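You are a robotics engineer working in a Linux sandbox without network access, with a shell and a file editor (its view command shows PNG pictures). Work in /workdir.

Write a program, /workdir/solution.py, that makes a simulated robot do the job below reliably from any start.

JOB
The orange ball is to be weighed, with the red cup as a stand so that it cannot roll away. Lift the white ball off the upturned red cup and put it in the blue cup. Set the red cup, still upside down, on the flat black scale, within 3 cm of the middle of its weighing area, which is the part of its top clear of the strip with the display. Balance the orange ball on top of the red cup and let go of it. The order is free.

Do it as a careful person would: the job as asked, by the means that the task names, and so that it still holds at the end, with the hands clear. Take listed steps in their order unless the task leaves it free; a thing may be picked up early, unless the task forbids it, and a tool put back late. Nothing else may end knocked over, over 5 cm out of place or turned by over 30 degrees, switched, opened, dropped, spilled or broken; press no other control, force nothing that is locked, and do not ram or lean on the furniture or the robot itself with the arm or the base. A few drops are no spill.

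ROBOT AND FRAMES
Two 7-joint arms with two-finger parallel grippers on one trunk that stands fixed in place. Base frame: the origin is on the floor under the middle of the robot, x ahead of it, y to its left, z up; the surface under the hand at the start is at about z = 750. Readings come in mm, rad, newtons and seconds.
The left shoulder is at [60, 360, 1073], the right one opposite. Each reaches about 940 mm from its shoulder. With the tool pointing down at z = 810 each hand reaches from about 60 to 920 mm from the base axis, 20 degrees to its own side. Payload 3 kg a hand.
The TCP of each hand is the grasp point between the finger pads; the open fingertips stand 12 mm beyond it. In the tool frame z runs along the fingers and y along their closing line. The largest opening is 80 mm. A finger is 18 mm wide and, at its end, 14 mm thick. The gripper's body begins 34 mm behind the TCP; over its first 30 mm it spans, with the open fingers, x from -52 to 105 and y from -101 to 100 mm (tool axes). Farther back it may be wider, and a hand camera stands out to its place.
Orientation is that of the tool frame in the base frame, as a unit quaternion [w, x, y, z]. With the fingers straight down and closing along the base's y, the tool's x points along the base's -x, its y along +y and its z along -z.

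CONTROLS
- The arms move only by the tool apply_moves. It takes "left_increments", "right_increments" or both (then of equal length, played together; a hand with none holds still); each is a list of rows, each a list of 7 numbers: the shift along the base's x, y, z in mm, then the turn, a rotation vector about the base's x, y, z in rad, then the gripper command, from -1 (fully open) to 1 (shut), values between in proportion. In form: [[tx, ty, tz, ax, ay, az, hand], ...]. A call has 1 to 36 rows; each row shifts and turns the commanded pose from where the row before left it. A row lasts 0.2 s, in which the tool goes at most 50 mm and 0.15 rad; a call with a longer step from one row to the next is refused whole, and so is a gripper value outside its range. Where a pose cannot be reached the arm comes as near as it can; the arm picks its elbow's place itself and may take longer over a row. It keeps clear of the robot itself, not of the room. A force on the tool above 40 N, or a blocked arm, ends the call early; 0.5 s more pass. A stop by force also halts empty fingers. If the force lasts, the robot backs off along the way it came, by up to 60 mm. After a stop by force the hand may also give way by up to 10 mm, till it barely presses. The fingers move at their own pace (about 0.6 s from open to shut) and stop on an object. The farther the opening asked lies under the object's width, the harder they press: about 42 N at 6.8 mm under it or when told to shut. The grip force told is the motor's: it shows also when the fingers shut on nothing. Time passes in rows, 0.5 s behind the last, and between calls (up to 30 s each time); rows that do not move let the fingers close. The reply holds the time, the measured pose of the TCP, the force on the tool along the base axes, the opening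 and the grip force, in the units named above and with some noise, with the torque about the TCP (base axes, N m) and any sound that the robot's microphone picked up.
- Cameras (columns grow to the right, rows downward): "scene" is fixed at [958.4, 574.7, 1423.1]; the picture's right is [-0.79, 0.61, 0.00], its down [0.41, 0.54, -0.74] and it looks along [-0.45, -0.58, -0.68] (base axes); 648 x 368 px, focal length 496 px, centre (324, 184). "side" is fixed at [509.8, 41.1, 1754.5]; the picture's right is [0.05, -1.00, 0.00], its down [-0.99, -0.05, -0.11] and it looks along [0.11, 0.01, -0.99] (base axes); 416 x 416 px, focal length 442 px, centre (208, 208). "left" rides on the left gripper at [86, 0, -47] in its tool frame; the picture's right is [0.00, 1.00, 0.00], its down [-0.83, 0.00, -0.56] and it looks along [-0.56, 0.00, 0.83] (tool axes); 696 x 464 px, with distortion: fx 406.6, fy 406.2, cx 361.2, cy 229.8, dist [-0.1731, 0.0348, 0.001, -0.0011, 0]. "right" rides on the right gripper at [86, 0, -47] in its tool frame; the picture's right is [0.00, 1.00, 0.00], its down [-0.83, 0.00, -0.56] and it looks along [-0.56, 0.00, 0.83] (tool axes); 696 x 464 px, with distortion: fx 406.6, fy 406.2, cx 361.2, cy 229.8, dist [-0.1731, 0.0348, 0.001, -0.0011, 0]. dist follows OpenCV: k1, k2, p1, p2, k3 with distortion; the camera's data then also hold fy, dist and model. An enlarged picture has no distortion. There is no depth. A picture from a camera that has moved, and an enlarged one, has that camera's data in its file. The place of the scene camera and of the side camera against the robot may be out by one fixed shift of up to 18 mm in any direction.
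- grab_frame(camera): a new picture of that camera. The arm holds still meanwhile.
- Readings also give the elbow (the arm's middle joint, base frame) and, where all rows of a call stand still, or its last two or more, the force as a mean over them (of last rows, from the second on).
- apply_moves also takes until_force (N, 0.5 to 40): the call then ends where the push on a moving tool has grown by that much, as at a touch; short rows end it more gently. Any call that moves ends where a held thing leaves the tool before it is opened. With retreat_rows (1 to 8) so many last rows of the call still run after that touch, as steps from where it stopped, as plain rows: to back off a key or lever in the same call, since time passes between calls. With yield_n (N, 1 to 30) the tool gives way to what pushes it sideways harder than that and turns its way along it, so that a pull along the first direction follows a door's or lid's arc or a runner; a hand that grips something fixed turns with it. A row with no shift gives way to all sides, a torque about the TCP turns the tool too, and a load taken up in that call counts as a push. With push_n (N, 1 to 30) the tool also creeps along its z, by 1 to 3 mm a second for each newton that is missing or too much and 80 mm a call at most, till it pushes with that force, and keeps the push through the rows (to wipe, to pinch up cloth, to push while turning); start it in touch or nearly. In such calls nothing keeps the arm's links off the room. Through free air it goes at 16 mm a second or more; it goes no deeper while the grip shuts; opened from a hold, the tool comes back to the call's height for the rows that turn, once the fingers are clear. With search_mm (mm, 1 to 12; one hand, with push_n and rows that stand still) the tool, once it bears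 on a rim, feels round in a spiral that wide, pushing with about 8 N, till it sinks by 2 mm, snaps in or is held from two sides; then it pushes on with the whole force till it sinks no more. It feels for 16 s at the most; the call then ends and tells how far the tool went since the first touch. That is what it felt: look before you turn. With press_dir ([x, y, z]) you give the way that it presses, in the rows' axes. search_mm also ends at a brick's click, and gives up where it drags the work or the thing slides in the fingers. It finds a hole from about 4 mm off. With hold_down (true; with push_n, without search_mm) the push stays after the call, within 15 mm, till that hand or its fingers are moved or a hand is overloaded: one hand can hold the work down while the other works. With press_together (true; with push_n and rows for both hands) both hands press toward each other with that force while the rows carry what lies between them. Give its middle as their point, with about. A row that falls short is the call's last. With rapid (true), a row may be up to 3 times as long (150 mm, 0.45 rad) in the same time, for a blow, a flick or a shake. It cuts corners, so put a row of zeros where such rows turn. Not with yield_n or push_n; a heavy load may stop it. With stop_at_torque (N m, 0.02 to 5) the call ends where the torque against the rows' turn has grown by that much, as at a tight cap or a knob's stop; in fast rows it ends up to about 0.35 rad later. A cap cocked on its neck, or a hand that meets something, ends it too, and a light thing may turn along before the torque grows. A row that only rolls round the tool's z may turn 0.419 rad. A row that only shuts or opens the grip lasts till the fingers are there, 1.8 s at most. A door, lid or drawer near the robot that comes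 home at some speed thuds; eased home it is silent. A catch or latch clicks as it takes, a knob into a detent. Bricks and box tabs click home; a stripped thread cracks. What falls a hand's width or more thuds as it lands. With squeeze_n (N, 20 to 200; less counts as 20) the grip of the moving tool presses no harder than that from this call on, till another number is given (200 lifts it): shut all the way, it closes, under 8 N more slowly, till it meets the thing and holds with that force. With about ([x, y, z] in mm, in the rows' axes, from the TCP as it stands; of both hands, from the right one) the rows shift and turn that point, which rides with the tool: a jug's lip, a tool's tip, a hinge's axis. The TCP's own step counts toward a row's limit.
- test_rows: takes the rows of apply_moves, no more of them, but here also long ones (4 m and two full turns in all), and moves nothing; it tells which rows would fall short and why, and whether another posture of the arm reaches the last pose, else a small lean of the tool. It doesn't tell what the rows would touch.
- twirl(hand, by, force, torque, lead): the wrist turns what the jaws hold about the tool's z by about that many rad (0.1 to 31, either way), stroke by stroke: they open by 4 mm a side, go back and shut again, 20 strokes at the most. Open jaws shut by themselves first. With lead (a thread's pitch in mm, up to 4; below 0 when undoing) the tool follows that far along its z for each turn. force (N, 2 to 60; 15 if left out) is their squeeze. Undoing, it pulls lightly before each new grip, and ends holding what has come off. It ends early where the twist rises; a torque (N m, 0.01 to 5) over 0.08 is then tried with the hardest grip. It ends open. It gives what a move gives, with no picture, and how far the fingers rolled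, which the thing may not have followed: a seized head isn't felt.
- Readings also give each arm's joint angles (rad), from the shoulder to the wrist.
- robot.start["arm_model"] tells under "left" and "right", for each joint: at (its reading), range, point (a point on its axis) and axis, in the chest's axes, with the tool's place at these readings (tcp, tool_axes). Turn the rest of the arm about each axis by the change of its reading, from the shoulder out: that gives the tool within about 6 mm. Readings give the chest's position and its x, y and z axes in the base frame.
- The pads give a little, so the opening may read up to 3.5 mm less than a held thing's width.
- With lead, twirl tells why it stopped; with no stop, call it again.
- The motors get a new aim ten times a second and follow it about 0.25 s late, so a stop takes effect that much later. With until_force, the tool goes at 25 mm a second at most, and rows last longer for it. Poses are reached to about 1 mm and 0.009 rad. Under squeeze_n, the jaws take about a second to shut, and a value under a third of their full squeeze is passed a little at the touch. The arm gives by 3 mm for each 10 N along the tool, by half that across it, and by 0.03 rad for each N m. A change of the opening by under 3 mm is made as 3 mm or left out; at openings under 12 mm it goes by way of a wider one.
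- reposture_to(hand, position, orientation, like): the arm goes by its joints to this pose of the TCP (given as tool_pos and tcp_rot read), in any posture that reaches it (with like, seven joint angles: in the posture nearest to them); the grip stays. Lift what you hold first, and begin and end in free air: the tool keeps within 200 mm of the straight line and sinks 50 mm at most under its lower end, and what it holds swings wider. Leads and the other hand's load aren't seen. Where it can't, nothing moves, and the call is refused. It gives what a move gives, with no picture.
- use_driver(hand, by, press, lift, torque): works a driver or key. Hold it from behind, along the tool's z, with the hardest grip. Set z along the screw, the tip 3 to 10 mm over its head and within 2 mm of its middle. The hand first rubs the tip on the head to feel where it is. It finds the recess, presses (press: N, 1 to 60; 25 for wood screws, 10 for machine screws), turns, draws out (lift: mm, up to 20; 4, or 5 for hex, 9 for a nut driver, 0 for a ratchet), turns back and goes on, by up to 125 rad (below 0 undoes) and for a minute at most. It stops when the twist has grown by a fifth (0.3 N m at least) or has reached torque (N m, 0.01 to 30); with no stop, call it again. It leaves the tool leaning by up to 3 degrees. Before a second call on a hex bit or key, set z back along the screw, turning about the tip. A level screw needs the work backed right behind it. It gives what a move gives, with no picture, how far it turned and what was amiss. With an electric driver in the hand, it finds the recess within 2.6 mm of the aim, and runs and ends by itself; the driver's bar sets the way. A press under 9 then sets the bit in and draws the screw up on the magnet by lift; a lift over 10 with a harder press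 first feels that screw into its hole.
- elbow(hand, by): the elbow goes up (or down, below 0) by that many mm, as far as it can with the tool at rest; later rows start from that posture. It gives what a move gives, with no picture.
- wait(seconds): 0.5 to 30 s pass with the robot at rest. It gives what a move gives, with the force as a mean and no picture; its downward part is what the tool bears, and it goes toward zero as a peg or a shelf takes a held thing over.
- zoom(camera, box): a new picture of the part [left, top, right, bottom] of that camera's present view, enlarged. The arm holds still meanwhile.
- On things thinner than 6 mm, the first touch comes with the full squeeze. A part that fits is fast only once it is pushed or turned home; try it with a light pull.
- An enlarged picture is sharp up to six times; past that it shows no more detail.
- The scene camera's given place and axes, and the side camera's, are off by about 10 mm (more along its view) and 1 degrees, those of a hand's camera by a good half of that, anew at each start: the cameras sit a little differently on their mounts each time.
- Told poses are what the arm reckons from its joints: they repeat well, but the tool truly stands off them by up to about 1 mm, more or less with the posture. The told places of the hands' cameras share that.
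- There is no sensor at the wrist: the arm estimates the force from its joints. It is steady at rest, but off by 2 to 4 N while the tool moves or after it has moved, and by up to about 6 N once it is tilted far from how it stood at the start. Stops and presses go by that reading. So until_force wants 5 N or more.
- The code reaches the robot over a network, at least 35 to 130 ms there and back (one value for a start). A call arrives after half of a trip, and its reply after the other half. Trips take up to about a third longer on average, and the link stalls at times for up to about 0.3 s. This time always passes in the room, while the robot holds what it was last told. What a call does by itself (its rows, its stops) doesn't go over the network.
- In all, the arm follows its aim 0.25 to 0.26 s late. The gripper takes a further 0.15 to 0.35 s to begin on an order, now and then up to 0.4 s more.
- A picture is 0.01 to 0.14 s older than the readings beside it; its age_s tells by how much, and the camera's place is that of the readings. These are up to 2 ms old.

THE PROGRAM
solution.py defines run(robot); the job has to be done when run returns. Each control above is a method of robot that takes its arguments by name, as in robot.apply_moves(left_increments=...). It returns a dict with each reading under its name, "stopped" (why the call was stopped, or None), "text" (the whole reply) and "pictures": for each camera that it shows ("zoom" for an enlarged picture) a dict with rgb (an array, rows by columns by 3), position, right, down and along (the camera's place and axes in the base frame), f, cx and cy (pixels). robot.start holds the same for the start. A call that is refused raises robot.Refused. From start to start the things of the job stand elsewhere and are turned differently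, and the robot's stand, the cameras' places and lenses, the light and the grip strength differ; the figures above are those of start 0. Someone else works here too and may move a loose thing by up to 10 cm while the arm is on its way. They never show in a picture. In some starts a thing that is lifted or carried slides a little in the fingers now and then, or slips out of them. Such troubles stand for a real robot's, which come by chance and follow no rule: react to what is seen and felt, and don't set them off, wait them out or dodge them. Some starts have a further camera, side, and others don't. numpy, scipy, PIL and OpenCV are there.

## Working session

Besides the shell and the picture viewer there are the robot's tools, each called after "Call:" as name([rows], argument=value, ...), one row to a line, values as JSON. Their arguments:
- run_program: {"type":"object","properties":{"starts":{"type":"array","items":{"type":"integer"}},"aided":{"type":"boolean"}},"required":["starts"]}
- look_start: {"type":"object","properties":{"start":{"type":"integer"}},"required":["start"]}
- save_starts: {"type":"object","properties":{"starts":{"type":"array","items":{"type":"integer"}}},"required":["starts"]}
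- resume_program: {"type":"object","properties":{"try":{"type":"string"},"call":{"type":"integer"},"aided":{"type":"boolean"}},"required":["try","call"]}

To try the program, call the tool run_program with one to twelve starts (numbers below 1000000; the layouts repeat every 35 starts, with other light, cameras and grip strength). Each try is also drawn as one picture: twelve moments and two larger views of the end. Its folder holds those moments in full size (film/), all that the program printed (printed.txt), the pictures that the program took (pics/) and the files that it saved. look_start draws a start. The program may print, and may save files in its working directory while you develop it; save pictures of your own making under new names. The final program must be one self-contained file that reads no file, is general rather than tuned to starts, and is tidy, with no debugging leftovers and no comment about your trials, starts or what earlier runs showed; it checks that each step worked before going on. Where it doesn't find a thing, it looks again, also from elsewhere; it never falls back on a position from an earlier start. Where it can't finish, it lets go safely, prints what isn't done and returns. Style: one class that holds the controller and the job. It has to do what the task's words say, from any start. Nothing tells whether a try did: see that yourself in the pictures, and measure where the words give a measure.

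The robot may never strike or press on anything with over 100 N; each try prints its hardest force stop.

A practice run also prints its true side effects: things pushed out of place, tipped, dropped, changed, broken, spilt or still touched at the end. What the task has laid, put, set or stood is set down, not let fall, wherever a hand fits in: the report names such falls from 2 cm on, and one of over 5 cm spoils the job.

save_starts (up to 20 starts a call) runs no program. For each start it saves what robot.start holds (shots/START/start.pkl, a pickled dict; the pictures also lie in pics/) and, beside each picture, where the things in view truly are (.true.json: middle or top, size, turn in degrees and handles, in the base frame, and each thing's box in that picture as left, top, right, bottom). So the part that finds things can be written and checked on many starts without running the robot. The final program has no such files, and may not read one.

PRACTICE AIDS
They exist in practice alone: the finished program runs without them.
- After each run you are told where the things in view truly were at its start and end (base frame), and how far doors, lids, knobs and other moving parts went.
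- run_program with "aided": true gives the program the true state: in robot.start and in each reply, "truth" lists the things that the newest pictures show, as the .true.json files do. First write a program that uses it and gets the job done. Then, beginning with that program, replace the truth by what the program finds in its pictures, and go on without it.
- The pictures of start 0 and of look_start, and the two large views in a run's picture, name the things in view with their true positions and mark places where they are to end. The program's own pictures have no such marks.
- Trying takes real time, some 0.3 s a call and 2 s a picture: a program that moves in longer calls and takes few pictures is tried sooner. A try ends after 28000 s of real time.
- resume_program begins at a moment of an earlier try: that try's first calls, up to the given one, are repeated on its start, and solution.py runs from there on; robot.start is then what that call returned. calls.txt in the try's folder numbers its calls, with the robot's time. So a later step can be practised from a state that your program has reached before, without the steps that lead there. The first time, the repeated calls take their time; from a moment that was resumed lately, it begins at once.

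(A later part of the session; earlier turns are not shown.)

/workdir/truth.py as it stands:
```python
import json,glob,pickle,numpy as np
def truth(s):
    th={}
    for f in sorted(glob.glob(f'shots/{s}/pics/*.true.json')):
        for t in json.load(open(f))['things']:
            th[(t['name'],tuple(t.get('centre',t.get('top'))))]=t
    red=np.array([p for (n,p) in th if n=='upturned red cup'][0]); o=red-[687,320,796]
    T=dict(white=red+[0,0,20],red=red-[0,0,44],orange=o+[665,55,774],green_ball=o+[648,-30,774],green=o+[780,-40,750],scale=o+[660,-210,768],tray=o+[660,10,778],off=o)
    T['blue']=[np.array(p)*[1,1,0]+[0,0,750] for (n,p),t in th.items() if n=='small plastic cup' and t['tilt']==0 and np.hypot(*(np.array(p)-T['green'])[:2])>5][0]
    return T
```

```bash
cd /workdir; cat > main.py <<'E'
"""Stand the orange ball on the upturned red cup on the scale; the white ball goes in the blue cup.

Things are found in the hand cameras by fitting their outlines. Each camera is first calibrated
on a ball. Every step is a pick and a place that is checked by sight and repeated if need be.
A thing that one hand cannot bring all the way is set down on bare table for the other hand.
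Lengths are in mm, angles in rad, places in the base frame.
"""
from itertools import product
from types import SimpleNamespace

import cv2
import numpy as np
from scipy.optimize import least_squares
from scipy.spatial.transform import Rotation

# The robot.
HANDS = ("left", "right")
SIDE = {"left": 1, "right": -1}
UP = np.array([0.0, 0.0, 1.0])
FINGERS_DOWN = np.diag([-1.0, 1.0, -1.0])
SHOULDER = np.array([60.0, 360.0, 1073.0])
ARM_LENGTH, WRIST_BACK, WRIST_ASIDE = 718.0, 207.0, 88.0
CAMERA_AT, CAMERA_ALONG = np.array([86.0, 0.0, -47.0]), np.array([-0.56, 0.0, 0.83])
HAND_BOXES = (((-27, -101, -90), (27, 101, -34)),
              ((65, -20, -80), (106, 20, -34)),
              ((-53, -26, -100), (-27, 26, -50)))
FINGERTIP = 12.0
HOME = np.array([400.0, 400.0, 1030.0])
LOOKOUTS = ((530, 200, 1080), (380, 100, 1080), (620, 330, 1020), (300, 420, 1050),
            (560, 520, 1050), (600, 30, 1000), (260, 120, 1000))

# The things. A ball's place is its middle, a cup's the middle of what it stands on.
TABLE = 750.0
BALL_R = 20.0
CUP_HEIGHT, CUP_RIM_R, CUP_WIDE_R, CUP_NARROW_R = 45.0, 25.0, 22.7, 15.5
BALL_ON_CUP, BALL_IN_CUP = 64.0, 22.0
SCALE_HALF, SCALE_TOP, PAN_FROM_MIDDLE, DISPLAY_FROM_MIDDLE = (110.0, 85.0), 768.0, 18.0, 86.0
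TRAY_HALF, TRAY_TOP = (53.5, 83.5), 778.0
TOOLBOX_TOP, TOOLBOX_HANDLE = 840.0, 14.0
WHITE, ORANGE, RED, BLUE = "white ball", "orange ball", "red cup", "blue cup"
GREEN_BALL, GREEN_CUP, SCALE, TRAY, TOOLBOX = "green ball", "green cup", "scale", "tray", "tool box"
BALLS, CUPS = (WHITE, ORANGE, GREEN_BALL), (RED, BLUE, GREEN_CUP)
# Least hue, greatest hue and least saturation.
COLOURS = {RED: (-14, 12, 0.45), ORANGE: (15, 45, 0.5), TOOLBOX: (42, 64, 0.55),
           GREEN_BALL: (85, 113, 0.33), GREEN_CUP: (115, 155, 0.3), BLUE: (216, 242, 0.33)}

# The job.
TARGETS = {WHITE: BLUE, RED: SCALE, ORANGE: RED}
WORDING = {WHITE: "the white ball in the blue cup",
           RED: "the red cup upside down in the middle of the scale",
           ORANGE: "the orange ball on top of the red cup"}
MAX_TRANSFERS = 16
HOVER = 55.0
TOUCH_N, SQUEEZE_N = 7.0, 20.0


def unit(vectors):
    return vectors / np.maximum(np.linalg.norm(vectors, axis=-1, keepdims=True), 1e-9)


def apart(a, b):
    """Horizontal distance between places."""
    return np.linalg.norm((np.asarray(a) - b)[..., :2], axis=-1)


def turn(vector):
    return Rotation.from_rotvec(vector).as_matrix()


def grid(*axes):
    return np.stack(np.meshgrid(*axes, indexing="ij"), axis=-1).astype(float)


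def circle(radius, height=0.0, count=72):
    angles = np.linspace(0, 2 * np.pi, count, endpoint=False)
    return np.column_stack([radius * np.cos(angles), radius * np.sin(angles), np.full(count, height)])


def sample(image, pixels):
    """The image's values at pixels of any array shape."""
    flat = pixels.reshape(-1, 2).astype(np.float32)
    padded = np.resize(flat, (len(flat) // 512 + 1, 512, 2))
    values = cv2.remap(image, padded, None, cv2.INTER_LINEAR, borderMode=cv2.BORDER_REPLICATE)
    return values.reshape(-1, *image.shape[2:])[:len(flat)].reshape(pixels.shape[:-1] + image.shape[2:])


def distort(view, points):
    k1, k2, p1, p2, k3 = view.dist
    x, y = points[..., 0], points[..., 1]
    r2 = x * x + y * y
    gain = 1 + r2 * (k1 + r2 * (k2 + r2 * k3))
    return np.stack([x * gain + 2 * p1 * x * y + p2 * (r2 + 2 * x * x),
                     y * gain + 2 * p2 * x * y + p1 * (r2 + 2 * y * y)], axis=-1)


def project(view, points):
    local = (points - view.eye) @ view.axes
    ideal = np.clip(local[..., :2] / np.maximum(local[..., 2:], 1.0), -3, 3)
    return distort(view, ideal) * view.focal + view.centre


def in_picture(view, pixels, margin=3):
    return ((pixels > margin) & (pixels < view.size - 1 - margin)).all(axis=-1)


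def point_at_height(view, pixel, height):
    """Where the ray through a pixel meets a level plane."""
    seen = (np.asarray(pixel, float) - view.centre) / view.focal
    ideal = seen.copy()
    for _ in range(15):
        ideal += seen - distort(view, ideal)
    ray = view.axes @ np.append(ideal, 1.0)
    return view.eye + ray * (height - view.eye[2]) / min(ray[2], -0.05)


def ball_ring(view, middles, radius=BALL_R, count=72):
    """The circles along which balls show their outlines to the camera."""
    sight = (middles - view.eye)[..., None, :]
    ratio = radius / np.linalg.norm(sight, axis=-1, keepdims=True)
    across = unit(np.cross(sight, view.axes[:, 1]))
    ring = circle(radius, count=count)
    spokes = ring[:, :1] * across + ring[:, 1:2] * np.cross(unit(sight), across)
    return view.eye + sight * (1 - ratio ** 2) + spokes * np.sqrt(np.maximum(1 - ratio ** 2, 0))


def outline(view, model, count=72):
    """Evenly spread points on a convex model's outline, and their outward normals in the picture."""
    pixels = project(view, model)
    hull = cv2.convexHull(pixels.astype(np.float32), returnPoints=False).ravel()
    loop = np.append(hull, hull[0])
    length = np.append(0, np.cumsum(np.linalg.norm(np.diff(pixels[loop], axis=0), axis=1)))
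    stations = np.linspace(0, length[-1], count, endpoint=False)
    points = np.column_stack([np.interp(stations, length, model[loop, k]) for k in range(3)])
    pixels = project(view, points)
    normals = unit(np.roll(pixels, -1, axis=0) - np.roll(pixels, 1, axis=0))[:, ::-1] * [1, -1]
    return points, normals * np.sign(np.sum(normals * (pixels - pixels.mean(axis=0))))


def block(middle, top, half=(0.0, 0.0), radius=0.0, yaw=0.0, hollow=False):
    """An upright obstacle with a rounded rectangle as its footprint; hollow leaves only its wall."""
    return SimpleNamespace(middle=np.append(middle[:2], top), half=np.array(half), radius=radius,
                           yaw=yaw, hollow=hollow)


def gap_to(solid, points):
    """Distance of points from a block; below zero inside it."""
    local = (points - solid.middle) @ turn(solid.yaw * UP)
    beyond = np.abs(local[..., :2]) - solid.half
    aside = np.linalg.norm(np.maximum(beyond, 0), axis=-1) + np.minimum(beyond.max(axis=-1), 0)
    aside = (np.abs(aside) if solid.hollow else aside) - solid.radius
    above = local[..., 2]
    return np.hypot(np.maximum(aside, 0), np.maximum(above, 0)) + np.minimum(np.maximum(aside, above), 0)


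class BallWeigher:
    """The controller of both arms and the job that they do."""

    def __init__(self, robot):
        self.robot = robot
        self.readings = robot.start
        self.opening = {hand: 80.0 for hand in HANDS}
        self.mount = {hand: np.zeros(6) for hand in HANDS}
        self.places = {}
        self.fixtures = {}
        self.toolbox_cells = np.zeros((0, 2))
        self.held = None
        self.done = set()

    # ---------------------------------------------------------------- seeing

    def look(self, hand):
        """Take a picture with a hand's camera and note where the things in it are."""
        view = self.make_view(self.robot.grab_frame(camera=hand)["pictures"][hand], self.mount[hand])
        self.note_things(view)
        return view

    def make_view(self, picture, mount):
        image = cv2.GaussianBlur(picture["rgb"].astype(np.float32), (0, 0), 0.8)
        some = image[::4, ::4].reshape(-1, 3)
        some = some[some.min(axis=1) > 0.7 * some.max(axis=1)]
        grey = some.mean(axis=1)
        low, high = np.percentile(grey, (60, 92))
        image /= np.median(some[(grey >= low) & (grey <= high)], axis=0)
        hue, saturation, value = cv2.split(cv2.cvtColor(image, cv2.COLOR_RGB2HSV))
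        told = np.column_stack([picture["right"], picture["down"], picture["along"]])
        view = SimpleNamespace(
            image=image, grey=image.min(axis=2), hue=np.where(hue > 300, hue - 360, hue),
            saturation=np.where(value > 0.1, saturation, 0).astype(np.float32),
            size=np.array(image.shape[1::-1]), dist=picture.get("dist", np.zeros(5)),
            focal=np.array([picture["f"], picture.get("fy", picture["f"])]),
            centre=np.array([picture["cx"], picture["cy"]]),
            told_eye=np.array(picture["position"]), told_axes=Rotation.from_matrix(told).as_matrix(),
            found={})
        self.correct_view(view, mount)
        return view

    @staticmethod
    def correct_view(view, mount):
        """Apply the shift and turn by which the camera sits off its told place."""
        view.eye = view.told_eye + view.told_axes @ mount[:3]
        view.axes = view.told_axes @ turn(mount[3:])

    def note_things(self, view):
        carried = self.held.name if self.held else None
        finders = {RED: self.find_upturned_cup, BLUE: self.find_open_cup, GREEN_CUP: self.find_open_cup,
                   ORANGE: self.find_ball, GREEN_BALL: self.find_ball, WHITE: self.find_white_ball}
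        self.find_scale(view)
        self.find_tray(view)
        self.find_toolbox(view)
        for name, finder in finders.items():
            place = None if name == carried else finder(view, name)
            if place is not None:
                view.found[name] = self.places[name] = place

    @staticmethod
    def colour_mask(view, name):
        low, high, saturation = COLOURS[name]
        return ((view.hue > low) & (view.hue < high) & (view.saturation > saturation)).astype(np.uint8)

    def blobs(self, view, name, least_area):
        """Middle pixels of the largest patches of a thing's colour; the area is in square mm."""
        mask = cv2.morphologyEx(self.colour_mask(view, name), cv2.MORPH_OPEN, np.ones((3, 3), np.uint8))
        _, _, stats, middles = cv2.connectedComponentsWithStats(mask)
        patches = []
        for k in 1 + np.argsort(-stats[1:, cv2.CC_STAT_AREA])[:4]:
            depth = (point_at_height(view, middles[k], TABLE + BALL_R) - view.eye) @ view.axes[:, 2]
            if depth < 900 and stats[k, cv2.CC_STAT_AREA] * (depth / view.focal[0]) ** 2 > least_area:
                patches.append(middles[k])
        return patches

    @staticmethod
    def fit_outline(view, model_at, guess, contrast, sweep, doubt):
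        """Shift a model until its outline lies on the picture's edges.

        contrast(pixels, normals) rates edges, sweep is how far the guess may be off sideways and
        doubt(place) gives the weighted departure from what is known beforehand.
        Returns the place and the share of the outline that fits.
        """
        place = np.array(guess, float)
        zoom = view.focal[0] / max((place - view.eye) @ view.axes[:, 2], 40.0)
        if sweep:
            points, normals = outline(view, model_at(place), 40)
            steps = np.arange(-sweep, sweep + 1, 1.5)
            shifts = grid(steps, steps, [0]).reshape(-1, 3)
            pixels = project(view, points + shifts[:, None])
            ratings = np.clip(contrast(pixels, normals * max(1.5, zoom)), 0, 0.15) * in_picture(view, pixels)
            place += shifts[ratings.sum(axis=1).argmax()]
        for reach in (4.0, 2.0, 1.0):
            points, normals = outline(view, model_at(place))
            span = np.ceil(max(reach * zoom, 2.0))
            offsets = np.arange(-span, span + 0.1, 0.25)
            pixels = project(view, points)[:, None] + offsets[:, None] * normals[:, None]
            ratings = contrast(pixels, normals[:, None])
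            edges = pixels[np.arange(len(points)), ratings.argmax(axis=1)]
            usable = in_picture(view, edges) & (ratings.max(axis=1) > 0.02)
            if usable.sum() < 15:
                return place, 0.0

            def misses(shift):
                return np.sum((project(view, points + shift) - edges) * normals, axis=1)[usable]

            def residuals(shift):
                miss = misses(shift) / max(0.6, 0.2 * reach * zoom)
                return np.append(np.sign(miss) * np.sqrt(np.log1p(miss ** 2)), doubt(place + shift))

            shift = least_squares(residuals, np.zeros(3), max_nfev=15).x
            place += shift
        return place, np.sum(np.abs(misses(shift)) < max(0.9, 0.5 * zoom)) / len(points)

    def fit_ball(self, view, guess, sweep, doubt=None):
        def contrast(pixels, normals):
            step = sample(view.image, pixels - normals) - sample(view.image, pixels + normals)
            return np.linalg.norm(step, axis=-1) / np.sqrt(3)

        return self.fit_outline(view, lambda place: ball_ring(view, place), guess, contrast, sweep,
                                doubt or (lambda place: (place[2] - guess[2]) / 15))

    @staticmethod
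    def ball_face(view, place):
        """Pixels spread over a ball's face."""
        rings = [ball_ring(view, place, radius, 24) for radius in (4.0, 10.0, 16.0)]
        pixels = project(view, np.concatenate(rings))
        return pixels[in_picture(view, pixels)]

    def find_ball(self, view, name):
        mask = self.colour_mask(view, name).astype(np.float32)
        best, best_share = None, 0.6
        for pixel, height in product(self.blobs(view, name, 600), (TABLE + 24, SCALE_TOP + 55)):
            place, share = self.fit_ball(view, point_at_height(view, pixel, height), 6)
            if (share > best_share and TABLE < place[2] < SCALE_TOP + 90
                    and sample(mask, self.ball_face(view, place)).mean() > 0.7):
                best, best_share = place, share
        return best

    def find_white_ball(self, view, name):
        """Look for it on the red cup, in the blue cup and where it was, then all over the table."""
        hints = [(view.found[cup] + rise * UP, share) for cup, rise, share
                 in ((RED, BALL_ON_CUP, 0.6), (BLUE, BALL_IN_CUP, 0.4)) if cup in view.found]
        if name in self.places:
            hints.append((self.places[name], 0.6))
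        for guess, least_share in hints:
            place = self.confirm_white_ball(view, guess, least_share)
            if place is not None:
                return place
        return None

    def confirm_white_ball(self, view, guess, least_share):
        place, share = self.fit_ball(view, guess, 4.5)
        if share < least_share or np.linalg.norm(place - guess) > 15:
            return None
        face = self.ball_face(view, place)
        if len(face) < 30 or np.median(sample(view.saturation, face)) > 0.2:
            return None
        return place if np.percentile(sample(view.grey, face), 70) > 0.85 else None

    def support_height(self, place):
        """The height of what a cup at this place stands on."""
        scale = self.fixtures.get(SCALE)
        on_scale = scale is not None and gap_to(scale, np.append(place[:2], TABLE)) < 0
        return SCALE_TOP if on_scale else TABLE + 1

    def fit_red_cup(self, view, guess, sweep, doubt, attitude=np.eye(3)):
        redness = view.image[..., 0] - view.image[..., 1:].max(axis=2)
        wall = np.concatenate([circle(CUP_WIDE_R, 2.8), circle(CUP_NARROW_R, CUP_HEIGHT - 0.7)]) @ attitude.T

        def contrast(pixels, normals):
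            return (sample(redness, pixels - normals) - sample(redness, pixels + normals)) / 2

        return self.fit_outline(view, lambda place: place + wall, guess, contrast, sweep, doubt)

    def find_upturned_cup(self, view, name):
        mask = self.colour_mask(view, name).astype(np.float32)
        best, best_share = None, 0.45
        for pixel in self.blobs(view, name, 350):
            height = self.support_height(point_at_height(view, pixel, TABLE + 30))
            guess = point_at_height(view, pixel, height + 18) - 18 * UP
            place, share = self.fit_red_cup(view, guess, 18, lambda place: (place[2] - height) / 2)
            wall = circle(CUP_WIDE_R - 3, 8)
            near_wall = place + wall[unit(wall)[:, :2] @ unit((view.eye - place)[:2]) > 0.3]
            if share > best_share and sample(mask, project(view, near_wall)).mean() > 0.8:
                best, best_share = place, share
        return best

    def find_open_cup(self, view, name):
        """An upright cup shows a white rim with some of its coloured wall below."""
        mask = self.colour_mask(view, name).astype(np.float32)
        rim = circle(CUP_RIM_R - 1.2, CUP_HEIGHT - 1)
        best, best_share = None, 0.55
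        for pixel in self.blobs(view, name, 60):
            height = self.support_height(point_at_height(view, pixel, TABLE + 15))
            guess = point_at_height(view, pixel, height + 15) - 15 * UP
            guess[:2] += 12 * unit((guess - view.eye)[:2])
            width = max(2.5, 2.5 * view.focal[0] / np.linalg.norm(guess + rim[0] - view.eye))

            def contrast(pixels, normals):
                beside = [sample(view.grey, pixels + side * width * unit(normals)) for side in (-1, 1)]
                return sample(view.grey, pixels) - (np.maximum(*beside) + np.mean(beside, axis=0)) / 2

            place, share = self.fit_outline(view, lambda place: place + rim, guess, contrast, 18,
                                            lambda place: (place[2] - height) / 2)
            foot = place + 4 * UP + np.append(14 * unit((view.eye - place)[:2]), 0)
            if share > best_share and sample(mask, project(view, foot + circle(3))).mean() > 0.3:
                best, best_share = place, share
        return best

    @staticmethod
    def find_rectangle(view, image, half, height, rate, region):
        """The best match of a level rectangle's four sides, as middle, yaw and share of its outline.

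        rate(inner, on, outer) rates a side from the image's values across it; region is the middle
        and the half width of the square that is searched.
        """
        cell, middle, span = 3.0, region[0], region[1] + max(half) + 12
        steps = np.arange(-span, span + 1, cell)
        cells = grid(steps, steps, [0])[:, :, 0]
        pixels = project(view, cells + [middle[0], middle[1], height])
        flat = np.where(in_picture(view, pixels), sample(image, pixels), np.nan).astype(np.float32)
        best = (None, 0.0, 0.0)
        for yaw in np.radians(np.arange(-90, 90, 3)):
            spots = cells @ turn(yaw * UP).T
            turned = cv2.remap(flat, ((spots[..., 1::-1] + span) / cell).astype(np.float32), None,
                               cv2.INTER_LINEAR, borderValue=np.nan)
            total = np.zeros_like(turned)
            for axis, side in product((0, 1), (-1, 1)):
                inner, outer = np.roll(turned, side, axis), np.roll(turned, -side, axis)
                rating = np.nan_to_num(np.clip(rate(inner, turned, outer), 0, 1))
                length = int((half[1 - axis] - 15) / cell) * 2 + 1
                rating = cv2.blur(rating, (length, 1) if axis == 0 else (1, length))
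                total += np.roll(rating, -side * round(half[axis] / cell), axis) / 4
            total[np.abs(cells).max(axis=-1) > region[1]] = 0
            peak = np.unravel_index(total.argmax(), total.shape)
            if total[peak] > best[2]:
                best = (spots[peak] + [middle[0], middle[1], height], yaw, total[peak])
        return best

    def find_scale(self, view):
        """The scale is a dark rectangle of known size with a light display at one end."""
        if view.eye[2] < TABLE + 220:
            return
        region = (point_at_height(view, view.centre, SCALE_TOP), 260)
        middle, yaw, share = self.find_rectangle(
            view, np.log(view.grey + 0.05), SCALE_HALF, SCALE_TOP - 3,
            lambda inner, on, outer: (outer - inner) / 0.35, region)
        view.debug_scale = (middle, yaw, share)
        if share < 0.7:
            return
        lights = []
        for end in (yaw, yaw + np.pi):
            patch = grid(np.arange(-9, 10, 3) - DISPLAY_FROM_MIDDLE, np.arange(-24, 25, 4), [3]).reshape(-1, 3)
            frame = patch + [30, 0, 0]
            on, beside = (sample(view.grey, project(view, middle + p @ turn(end * UP).T)) for p in (patch, frame))
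            lights.append(np.median(on) - np.median(beside))
        view.debug_scale += (lights,)
        if max(lights) > 0.15:
            yaw += np.pi * np.argmax(lights)
            self.fixtures[SCALE] = block(middle, SCALE_TOP, SCALE_HALF, yaw=yaw)
            pan = self.fixtures[SCALE].middle + turn(yaw * UP) @ [PAN_FROM_MIDDLE, 0, 0]
            view.found[SCALE] = self.places[SCALE] = pan

    def find_tray(self, view):
        """The tray is the rectangle of light ridges round the balls."""
        balls = self.blobs(view, GREEN_BALL, 600)
        if not balls or view.eye[2] < TABLE + 160:
            return
        middle, yaw, share = self.find_rectangle(
            view, np.log(view.grey + 0.05), TRAY_HALF, TRAY_TOP - 1,
            lambda inner, on, outer: (on - np.minimum(inner, outer)) / 0.15 - np.maximum(np.maximum(inner, outer) - on, 0) / 0.3,
            (point_at_height(view, balls[0], TABLE + 24), 75))
        view.debug_tray = (middle, yaw, share)
        if share > 0.6:
            self.fixtures[TRAY] = block(middle, TRAY_TOP, TRAY_HALF, 2.0, yaw, hollow=True)

    def find_toolbox(self, view):
        """Its footprint is where both the foot and the top of a column lie within the yellow."""
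        mask = cv2.morphologyEx(self.colour_mask(view, TOOLBOX), cv2.MORPH_OPEN, np.ones((3, 3), np.uint8))
        count, labels, stats, _ = cv2.connectedComponentsWithStats(mask)
        if count < 2:
            return
        largest = labels == 1 + stats[1:, cv2.CC_STAT_AREA].argmax()
        yellow = np.zeros(mask.shape, np.float32)
        cv2.fillConvexPoly(yellow, cv2.convexHull(cv2.findNonZero(largest.astype(np.uint8))), 1.0)
        columns = grid(np.arange(400, 1150, 4), np.arange(-600, 600, 4), (TABLE + 20, TOOLBOX_TOP - 4))
        pixels = project(view, columns)
        inside = (in_picture(view, pixels) & (sample(yellow, pixels) > 0.5)).all(axis=-1)
        self.toolbox_cells = np.unique(np.concatenate([self.toolbox_cells, columns[inside][:, 0, :2]]), axis=0)
        if len(self.toolbox_cells) > 20:
            middle, size, angle = cv2.minAreaRect(self.toolbox_cells.astype(np.float32))
            self.fixtures[TOOLBOX] = block(np.array(middle), TOOLBOX_TOP + TOOLBOX_HANDLE,
                                           np.array(size) / 2, 4.0, np.radians(angle))
E
cat > t_start.py <<'E'
import sys,time,pickle,numpy as np
from types import SimpleNamespace as NS
import main
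from truth import truth
np.set_printoptions(precision=0,suppress=True,linewidth=200)
N={'white':main.WHITE,'red':main.RED,'orange':main.ORANGE,'blue':main.BLUE,'green':main.GREEN_CUP,'green_ball':main.GREEN_BALL}
I=lambda a:','.join(str(int(round(x))) for x in a)
for s in range(int(sys.argv[1]),int(sys.argv[2])):
    d=pickle.load(open(f'shots/{s}/start.pkl','rb')); T=truth(s)
    for h in('left','right'):
        j=main.BallWeigher(NS(start=d)); t=time.time()
        v=j.make_view(d['pictures'][h],np.zeros(6)); j.note_things(v); o=f'{s}{h[0]} {time.time()-t:.1f}s'
        for k,n in N.items():
            vis=main.in_picture(v,main.project(v,T[k]+[0,0,20*(k in('red','blue','green'))]),25)
            if n in v.found:
                e=v.found[n]-T[k]; o+=f' {k[0]+k[-1]}'+('+' if np.linalg.norm(e)<16 else f'[{I(e)}]')
            elif vis: o+=f' MISS-{k}'
        sc=v.debug_scale; o+=f" | sc {I(sc[0]-T['scale']) if sc[0] is not None else ''} {np.degrees(sc[1]):.0f} {sc[2]:.2f} {np.round(sc[3],2).tolist() if len(sc)>3 else ''}"[:48]
        if hasattr(v,'debug_tray'): sc=v.debug_tray; o+=f" | tr {I(sc[0]-T['tray'])} {np.degrees(sc[1]):.0f} {sc[2]:.2f}"
        if main.TOOLBOX in j.fixtures: b=j.fixtures[main.TOOLBOX]; o+=f" | box {I((b.middle-T['off'])[:2])} {I(b.half)} {np.degrees(b.yaw):.0f}"
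        print(o)
E
python3 t_start.py 0 35
```

```text
0l 0.7s we+ rd+ oe+ be+ gn+ gl+ | sc 224,769,-3 -90 0.62  | tr 6,-10,-1 0 0.95 | box 935,-8 112,94 86
0r 0.5s oe+ be+ gn+ gl+ | sc 2,-4,-3 0 0.98 [0.6499999761581421, 0.0199 | tr 0,-9,-1 0 0.92 | box 901,2 103,74 86
1l 0.4s we+ rd+ oe+ be+ gn+ | sc 127,559,-3 -90 0.61  | box 919,16 107,86 86
1r 0.5s oe+ be+ gn+ gl+ | sc 350,238,-3 87 0.76 [-0.009999999776482582, | tr 0,-5,-1 0 0.74 | box 916,6 100,82 90
2l 0.5s we+ rd+ oe+ be+ gn+ | sc 194,781,-3 0 0.60  | box 924,-2 112,91 86
2r 0.5s rd+ oe+ be+ gn+ gl+ | sc 4,5,-3 0 1.00 [0.7400000095367432, 0.0] | tr 3,7,-1 0 0.81 | box 929,14 108,90 86
3l 0.6s we+ rd+ oe+ be+ gn+ gl+ | sc 215,770,-3 -90 0.59  | tr 1,-6,-1 0 0.80 | box 933,-6 113,91 87
3r 0.5s oe+ gn+ gl+ | sc 386,235,-3 81 0.62  | tr -5,1,-1 -3 0.48 | box 924,1 106,86 86
4l 0.6s we+ rd+ oe+ be+ gn+ | sc 48,752,-3 -90 0.60  | tr -23,30,-1 -3 0.51 | box 911,13 106,85 86
4r 0.6s oe+ be+ gn+ gl+ | sc -5,2,-3 0 0.96 [0.7799999713897705, 0.0199 | tr -6,5,-1 0 1.00 | box 917,9 104,86 86
5l 0.5s we+ rd+ oe+ be+ gn+ | sc 206,770,-3 -90 0.60  | box 920,13 111,90 87
5r 0.5s oe+ gn+ gl+ | sc 9,5,-3 0 1.00 [0.699999988079071, 0.009999 | tr 8,5,-1 0 1.00 | box 932,4 98,92 90
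6l 0.6s we[-16,-3,0] rd[-17,-3,1] oe+ be+ gn+ gl+ | sc 105,551,-3 -90 0.59  | tr -15,-3,-1 0 0.91 | box 901,29 80,89 85
6r 0.6s oe+ be+ gn+ gl+ | sc -6,1,-3 0 0.73 [0.5899999737739563, 0.0199 | tr -21,-55,-1 3 0.58 | box 906,-2 100,80 90
7l 0.6s we+ rd+ oe+ be+ gn+ MISS-green_ball | sc 50,760,-3 -90 0.56  | tr 7,-4,-1 0 0.94 | box 916,0 111,81 86
7r 0.5s oe+ be+ gn+ gl+ | sc 3,-4,-3 0 0.98 [0.7300000190734863, 0.0399 | tr 4,-6,-1 0 0.99 | box 898,3 107,62 86
8l 0.5s MISS-white rd+ | sc 48,802,-3 0 0.58 
8r 0.6s oe+ be+ gn+ gl+ | sc -15,5,-3 0 0.95 [0.5799999833106995, 0.019 | tr -35,-1,-1 0 0.80 | box 897,5 100,83 87
9l 0.5s we[-8,-6,13] rd+ MISS-orange be+ | sc 207,763,-3 -90 0.60  | box 931,-15 116,93 87
9r 0.5s oe+ be+ gn+ gl+ | sc -2,-5,-3 0 1.00 [0.7799999713897705, 0.019 | tr -1,-5,-1 0 1.00 | box 924,0 104,90 90
10l 0.5s we+ rd+ oe+ be+ gn+ | sc 79,789,-3 0 0.59  | box 928,-6 118,90 90
10r 0.5s oe+ be+ gn+ gl+ | sc -4,1,-3 0 0.94 [0.6899999976158142, 0.0] | tr -3,-2,-1 3 0.90 | box 911,4 102,85 86
11l 0.5s we+ rd+ oe+ MISS-blue | sc 38,761,-3 -90 0.58  | box 875,-42 36,105 41
11r 0.5s oe+ be+ gn+ gl+ | sc 1,4,-3 0 0.99 [0.6200000047683716, 0.03999 | tr 2,3,-1 0 0.97 | box 884,-20 72,56 90
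12l 0.5s we+ rd+ oe+ MISS-blue gn+ | sc 44,760,-3 -90 0.60  | box 886,-24 62,133 45
12r 0.6s rd+ oe+ be+ gn+ gl+ | sc -1,-7,-3 0 1.00 [0.7900000214576721, 0.019 | tr -4,-6,-1 0 1.00 | box 918,-1 106,87 88
13l 0.6s we+ rd+ oe[10,-5,-18] be+ gn+ gl[10,-6,-19] | sc 45,755,-3 -90 0.60  | tr -1,14,-1 0 0.70 | box 874,-14 67,128 39
13r 0.5s oe+ be+ gn+ gl+ | sc 341,278,-3 -3 0.67  | tr 8,0,-1 0 0.75 | box 928,1 105,82 86
14l 0.6s we+ rd+ oe+ MISS-blue gn+ gl+ | sc 36,760,-3 -90 0.59  | tr 0,4,-1 0 0.67 | box 862,-44 38,97 41
14r 0.5s oe+ be+ gn+ gl+ | sc 4,-3,-3 0 0.95 [0.6299999952316284, 0.0199 | tr 1,-3,-1 3 0.88 | box 906,1 98,73 88
15l 0.5s we+ rd+ oe+ MISS-blue gn[12,-15,0] | sc 191,794,-3 0 0.62  | box 940,-12 122,96 90
15r 0.5s oe+ gn+ gl+ | sc 349,224,-3 87 0.73 [-0.019999999552965164, | tr -3,-8,-1 0 0.97 | box 926,-2 106,86 86
16l 0.4s MISS-white MISS-red MISS-blue | sc 28,776,-3 -90 0.56  | box 846,115 11,24 56
16r 0.5s oe+ be+ gn+ gl+ | sc -6,-4,-3 0 0.98 [0.6800000071525574, -0.0] | tr -6,-10,-1 0 0.95 | box 907,-2 100,83 87
17l 0.5s we+ rd+ oe+ be+ gn[11,-13,3] | sc 52,756,-3 -90 0.59  | box 942,-16 120,94 90
17r 0.5s oe+ be+ gn+ gl+ | sc -8,4,-3 0 0.99 [0.6299999952316284, 0.0199 | tr -7,2,-1 0 0.95 | box 889,13 109,66 82
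18l 0.6s we[-8,-13,5] rd+ oe[-7,-16,1] be[-3,-17,0] gn[0,-25,-4] | sc 43,742,-3 -90 0.58  | tr -6,-17,-1 0 0.66 | box 885,74 29,59 66
18r 0.5s oe+ be+ gn+ gl+ | sc 1,-3,-3 0 1.00 [0.7900000214576721, 0.0] | tr 0,-13,-1 0 0.81 | box 927,5 107,88 86
19l 0.5s we+ rd+ be+ | sc 184,790,-3 0 0.61  | box 886,18 90,40 90
19r 0.5s we+ rd+ oe+ be+ gn[16,0,-6] gl+ | sc 7,-2,-3 0 0.99 [0.7799999713897705, 0.0099 | tr 10,-2,-1 0 0.97 | box 910,6 106,72 88
20l 0.5s we+ rd+ | sc 31,775,-3 -90 0.57 
20r 0.5s oe+ be+ gn+ gl+ | sc -6,-7,-3 0 0.98 [0.6800000071525574, -0.01 | tr -8,-12,-1 0 0.97 | box 908,-7 100,83 86
21l 0.5s we+ rd+ oe+ be+ gn+ | sc 192,781,-3 0 0.60  | box 927,-4 112,87 87
21r 0.4s oe+ gn+ gl+ | sc 273,237,-3 87 0.68  | tr -9,6,-1 0 0.62 | box 938,18 111,91 87
22l 0.5s we+ rd+ oe+ be+ gn+ gl+ | sc 215,771,-3 -90 0.62  | tr 4,-4,-1 0 0.84 | box 934,-4 113,95 87
22r 0.4s oe+ gn+ gl+ | sc 3,-1,-3 0 0.87 [0.7599999904632568, -0.009 | tr -1,-16,-1 0 0.78 | box 916,4 105,86 88
23l 0.5s we+ rd+ oe+ be+ gn+ gl+ | sc 190,788,-3 0 0.60  | tr 1,7,-1 0 0.73 | box 921,12 107,87 86
23r 0.5s oe+ be+ gn+ gl+ | sc 346,234,-3 87 0.63  | tr 1,-2,-1 0 0.73 | box 926,10 104,84 90
24l 0.5s we+ rd+ oe+ be+ | sc 53,764,-3 -90 0.57  | box 900,-20 49,134 14
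24r 0.5s oe+ be+ gn+ gl+ | sc -1,-5,-3 0 1.00 [0.75, 0.03999999910593033 | tr 1,-4,-1 0 0.99 | box 881,-1 98,53 86
25l 0.5s we+ rd+ oe+ be+ | sc 71,788,-3 0 0.62  | box 915,-26 67,149 39
25r 0.5s oe+ gn+ gl+ | sc 355,253,-3 87 0.70  | tr -4,-12,-1 0 0.74 | box 928,16 108,88 90
26l 0.6s we+ rd+ oe+ be+ gn+ MISS-green_ball | sc 187,792,-3 0 0.60  | tr 8,0,-1 0 0.74 | box 932,4 114,90 90
26r 0.5s oe+ be+ gn+ gl+ | sc 0,-5,-3 0 0.70  | tr 0,-3,-1 0 0.80 | box 929,3 107,86 86
27l 0.5s we+ rd+ oe+ MISS-blue gn[13,-15,-2] | sc 46,744,-3 -90 0.58  | tr 9,-9,-1 0 0.65 | box 871,-53 35,89 30
27r 0.5s rd+ oe+ be+ gn+ gl+ | sc -2,-4,-3 0 0.99 [0.6399999856948853, 0.029 | tr 1,-5,-1 0 0.93 | box 923,2 104,87 87
28l 0.5s we+ rd+ oe+ be+ gn+ gl+ | sc 131,552,-3 -90 0.57  | tr 0,1,-1 0 0.85 | box 924,1 108,92 86
28r 0.5s oe+ be+ gn+ gl+ | sc 2,-13,-3 0 0.93 [0.7200000286102295, 0.019 | tr 3,-5,-1 0 0.86 | box 929,-5 104,91 86
29l 0.6s we+ rd+ oe+ be+ gn+ gl+ | sc 221,773,-3 -90 0.59  | tr -4,9,-1 0 0.74 | box 918,12 108,86 87
29r 0.5s oe[-9,0,13] be+ gn+ gl+ | sc 375,251,-3 87 0.66  | tr -4,-11,-1 0 0.60 | box 933,15 112,89 86
30l 0.4s | sc 67,800,-3 0 0.57 
30r 0.5s oe+ be+ gn+ gl+ | sc 1,5,-3 0 0.98 [0.7400000095367432, 0.01999 | tr 5,6,-1 0 0.86 | box 922,14 109,82 85
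31l 0.5s we+ rd+ oe[6,-12,-16] be+ gn+ | sc 47,751,-3 -90 0.60  | box 918,5 109,88 87
31r 0.5s we+ rd+ oe+ be+ gn+ gl+ | sc 5,4,-3 0 0.99 [0.7699999809265137, 0.00999 | tr 4,-3,-1 0 0.92 | box 923,4 105,88 87
32l 0.4s | sc 51,808,-3 0 0.58 
32r 0.5s oe+ gn+ gl+ | sc -4,5,-3 3 0.95 [0.7799999713897705, -0.009 | tr -3,-1,-1 0 0.81 | box 912,6 98,88 90
33l 0.5s we+ rd+ oe+ be+ | sc 47,756,-3 -90 0.59  | box 911,15 105,84 86
33r 0.5s oe+ be+ gn+ gl+ | sc 17,-1,-3 0 1.00 [0.7799999713897705, -0.0] | tr 13,-1,-1 0 0.97 | box 940,9 105,88 86
34l 0.6s we+ rd+ oe+ be+ gn+ gl+ | sc 46,755,-3 -90 0.59  | tr 3,16,-1 0 0.81 | box 934,-9 115,94 87
34r 0.5s oe+ gn+ gl+ | sc 344,280,-3 -6 0.69  | tr 2,2,-1 0 0.62 | box 929,7 105,85 87
```

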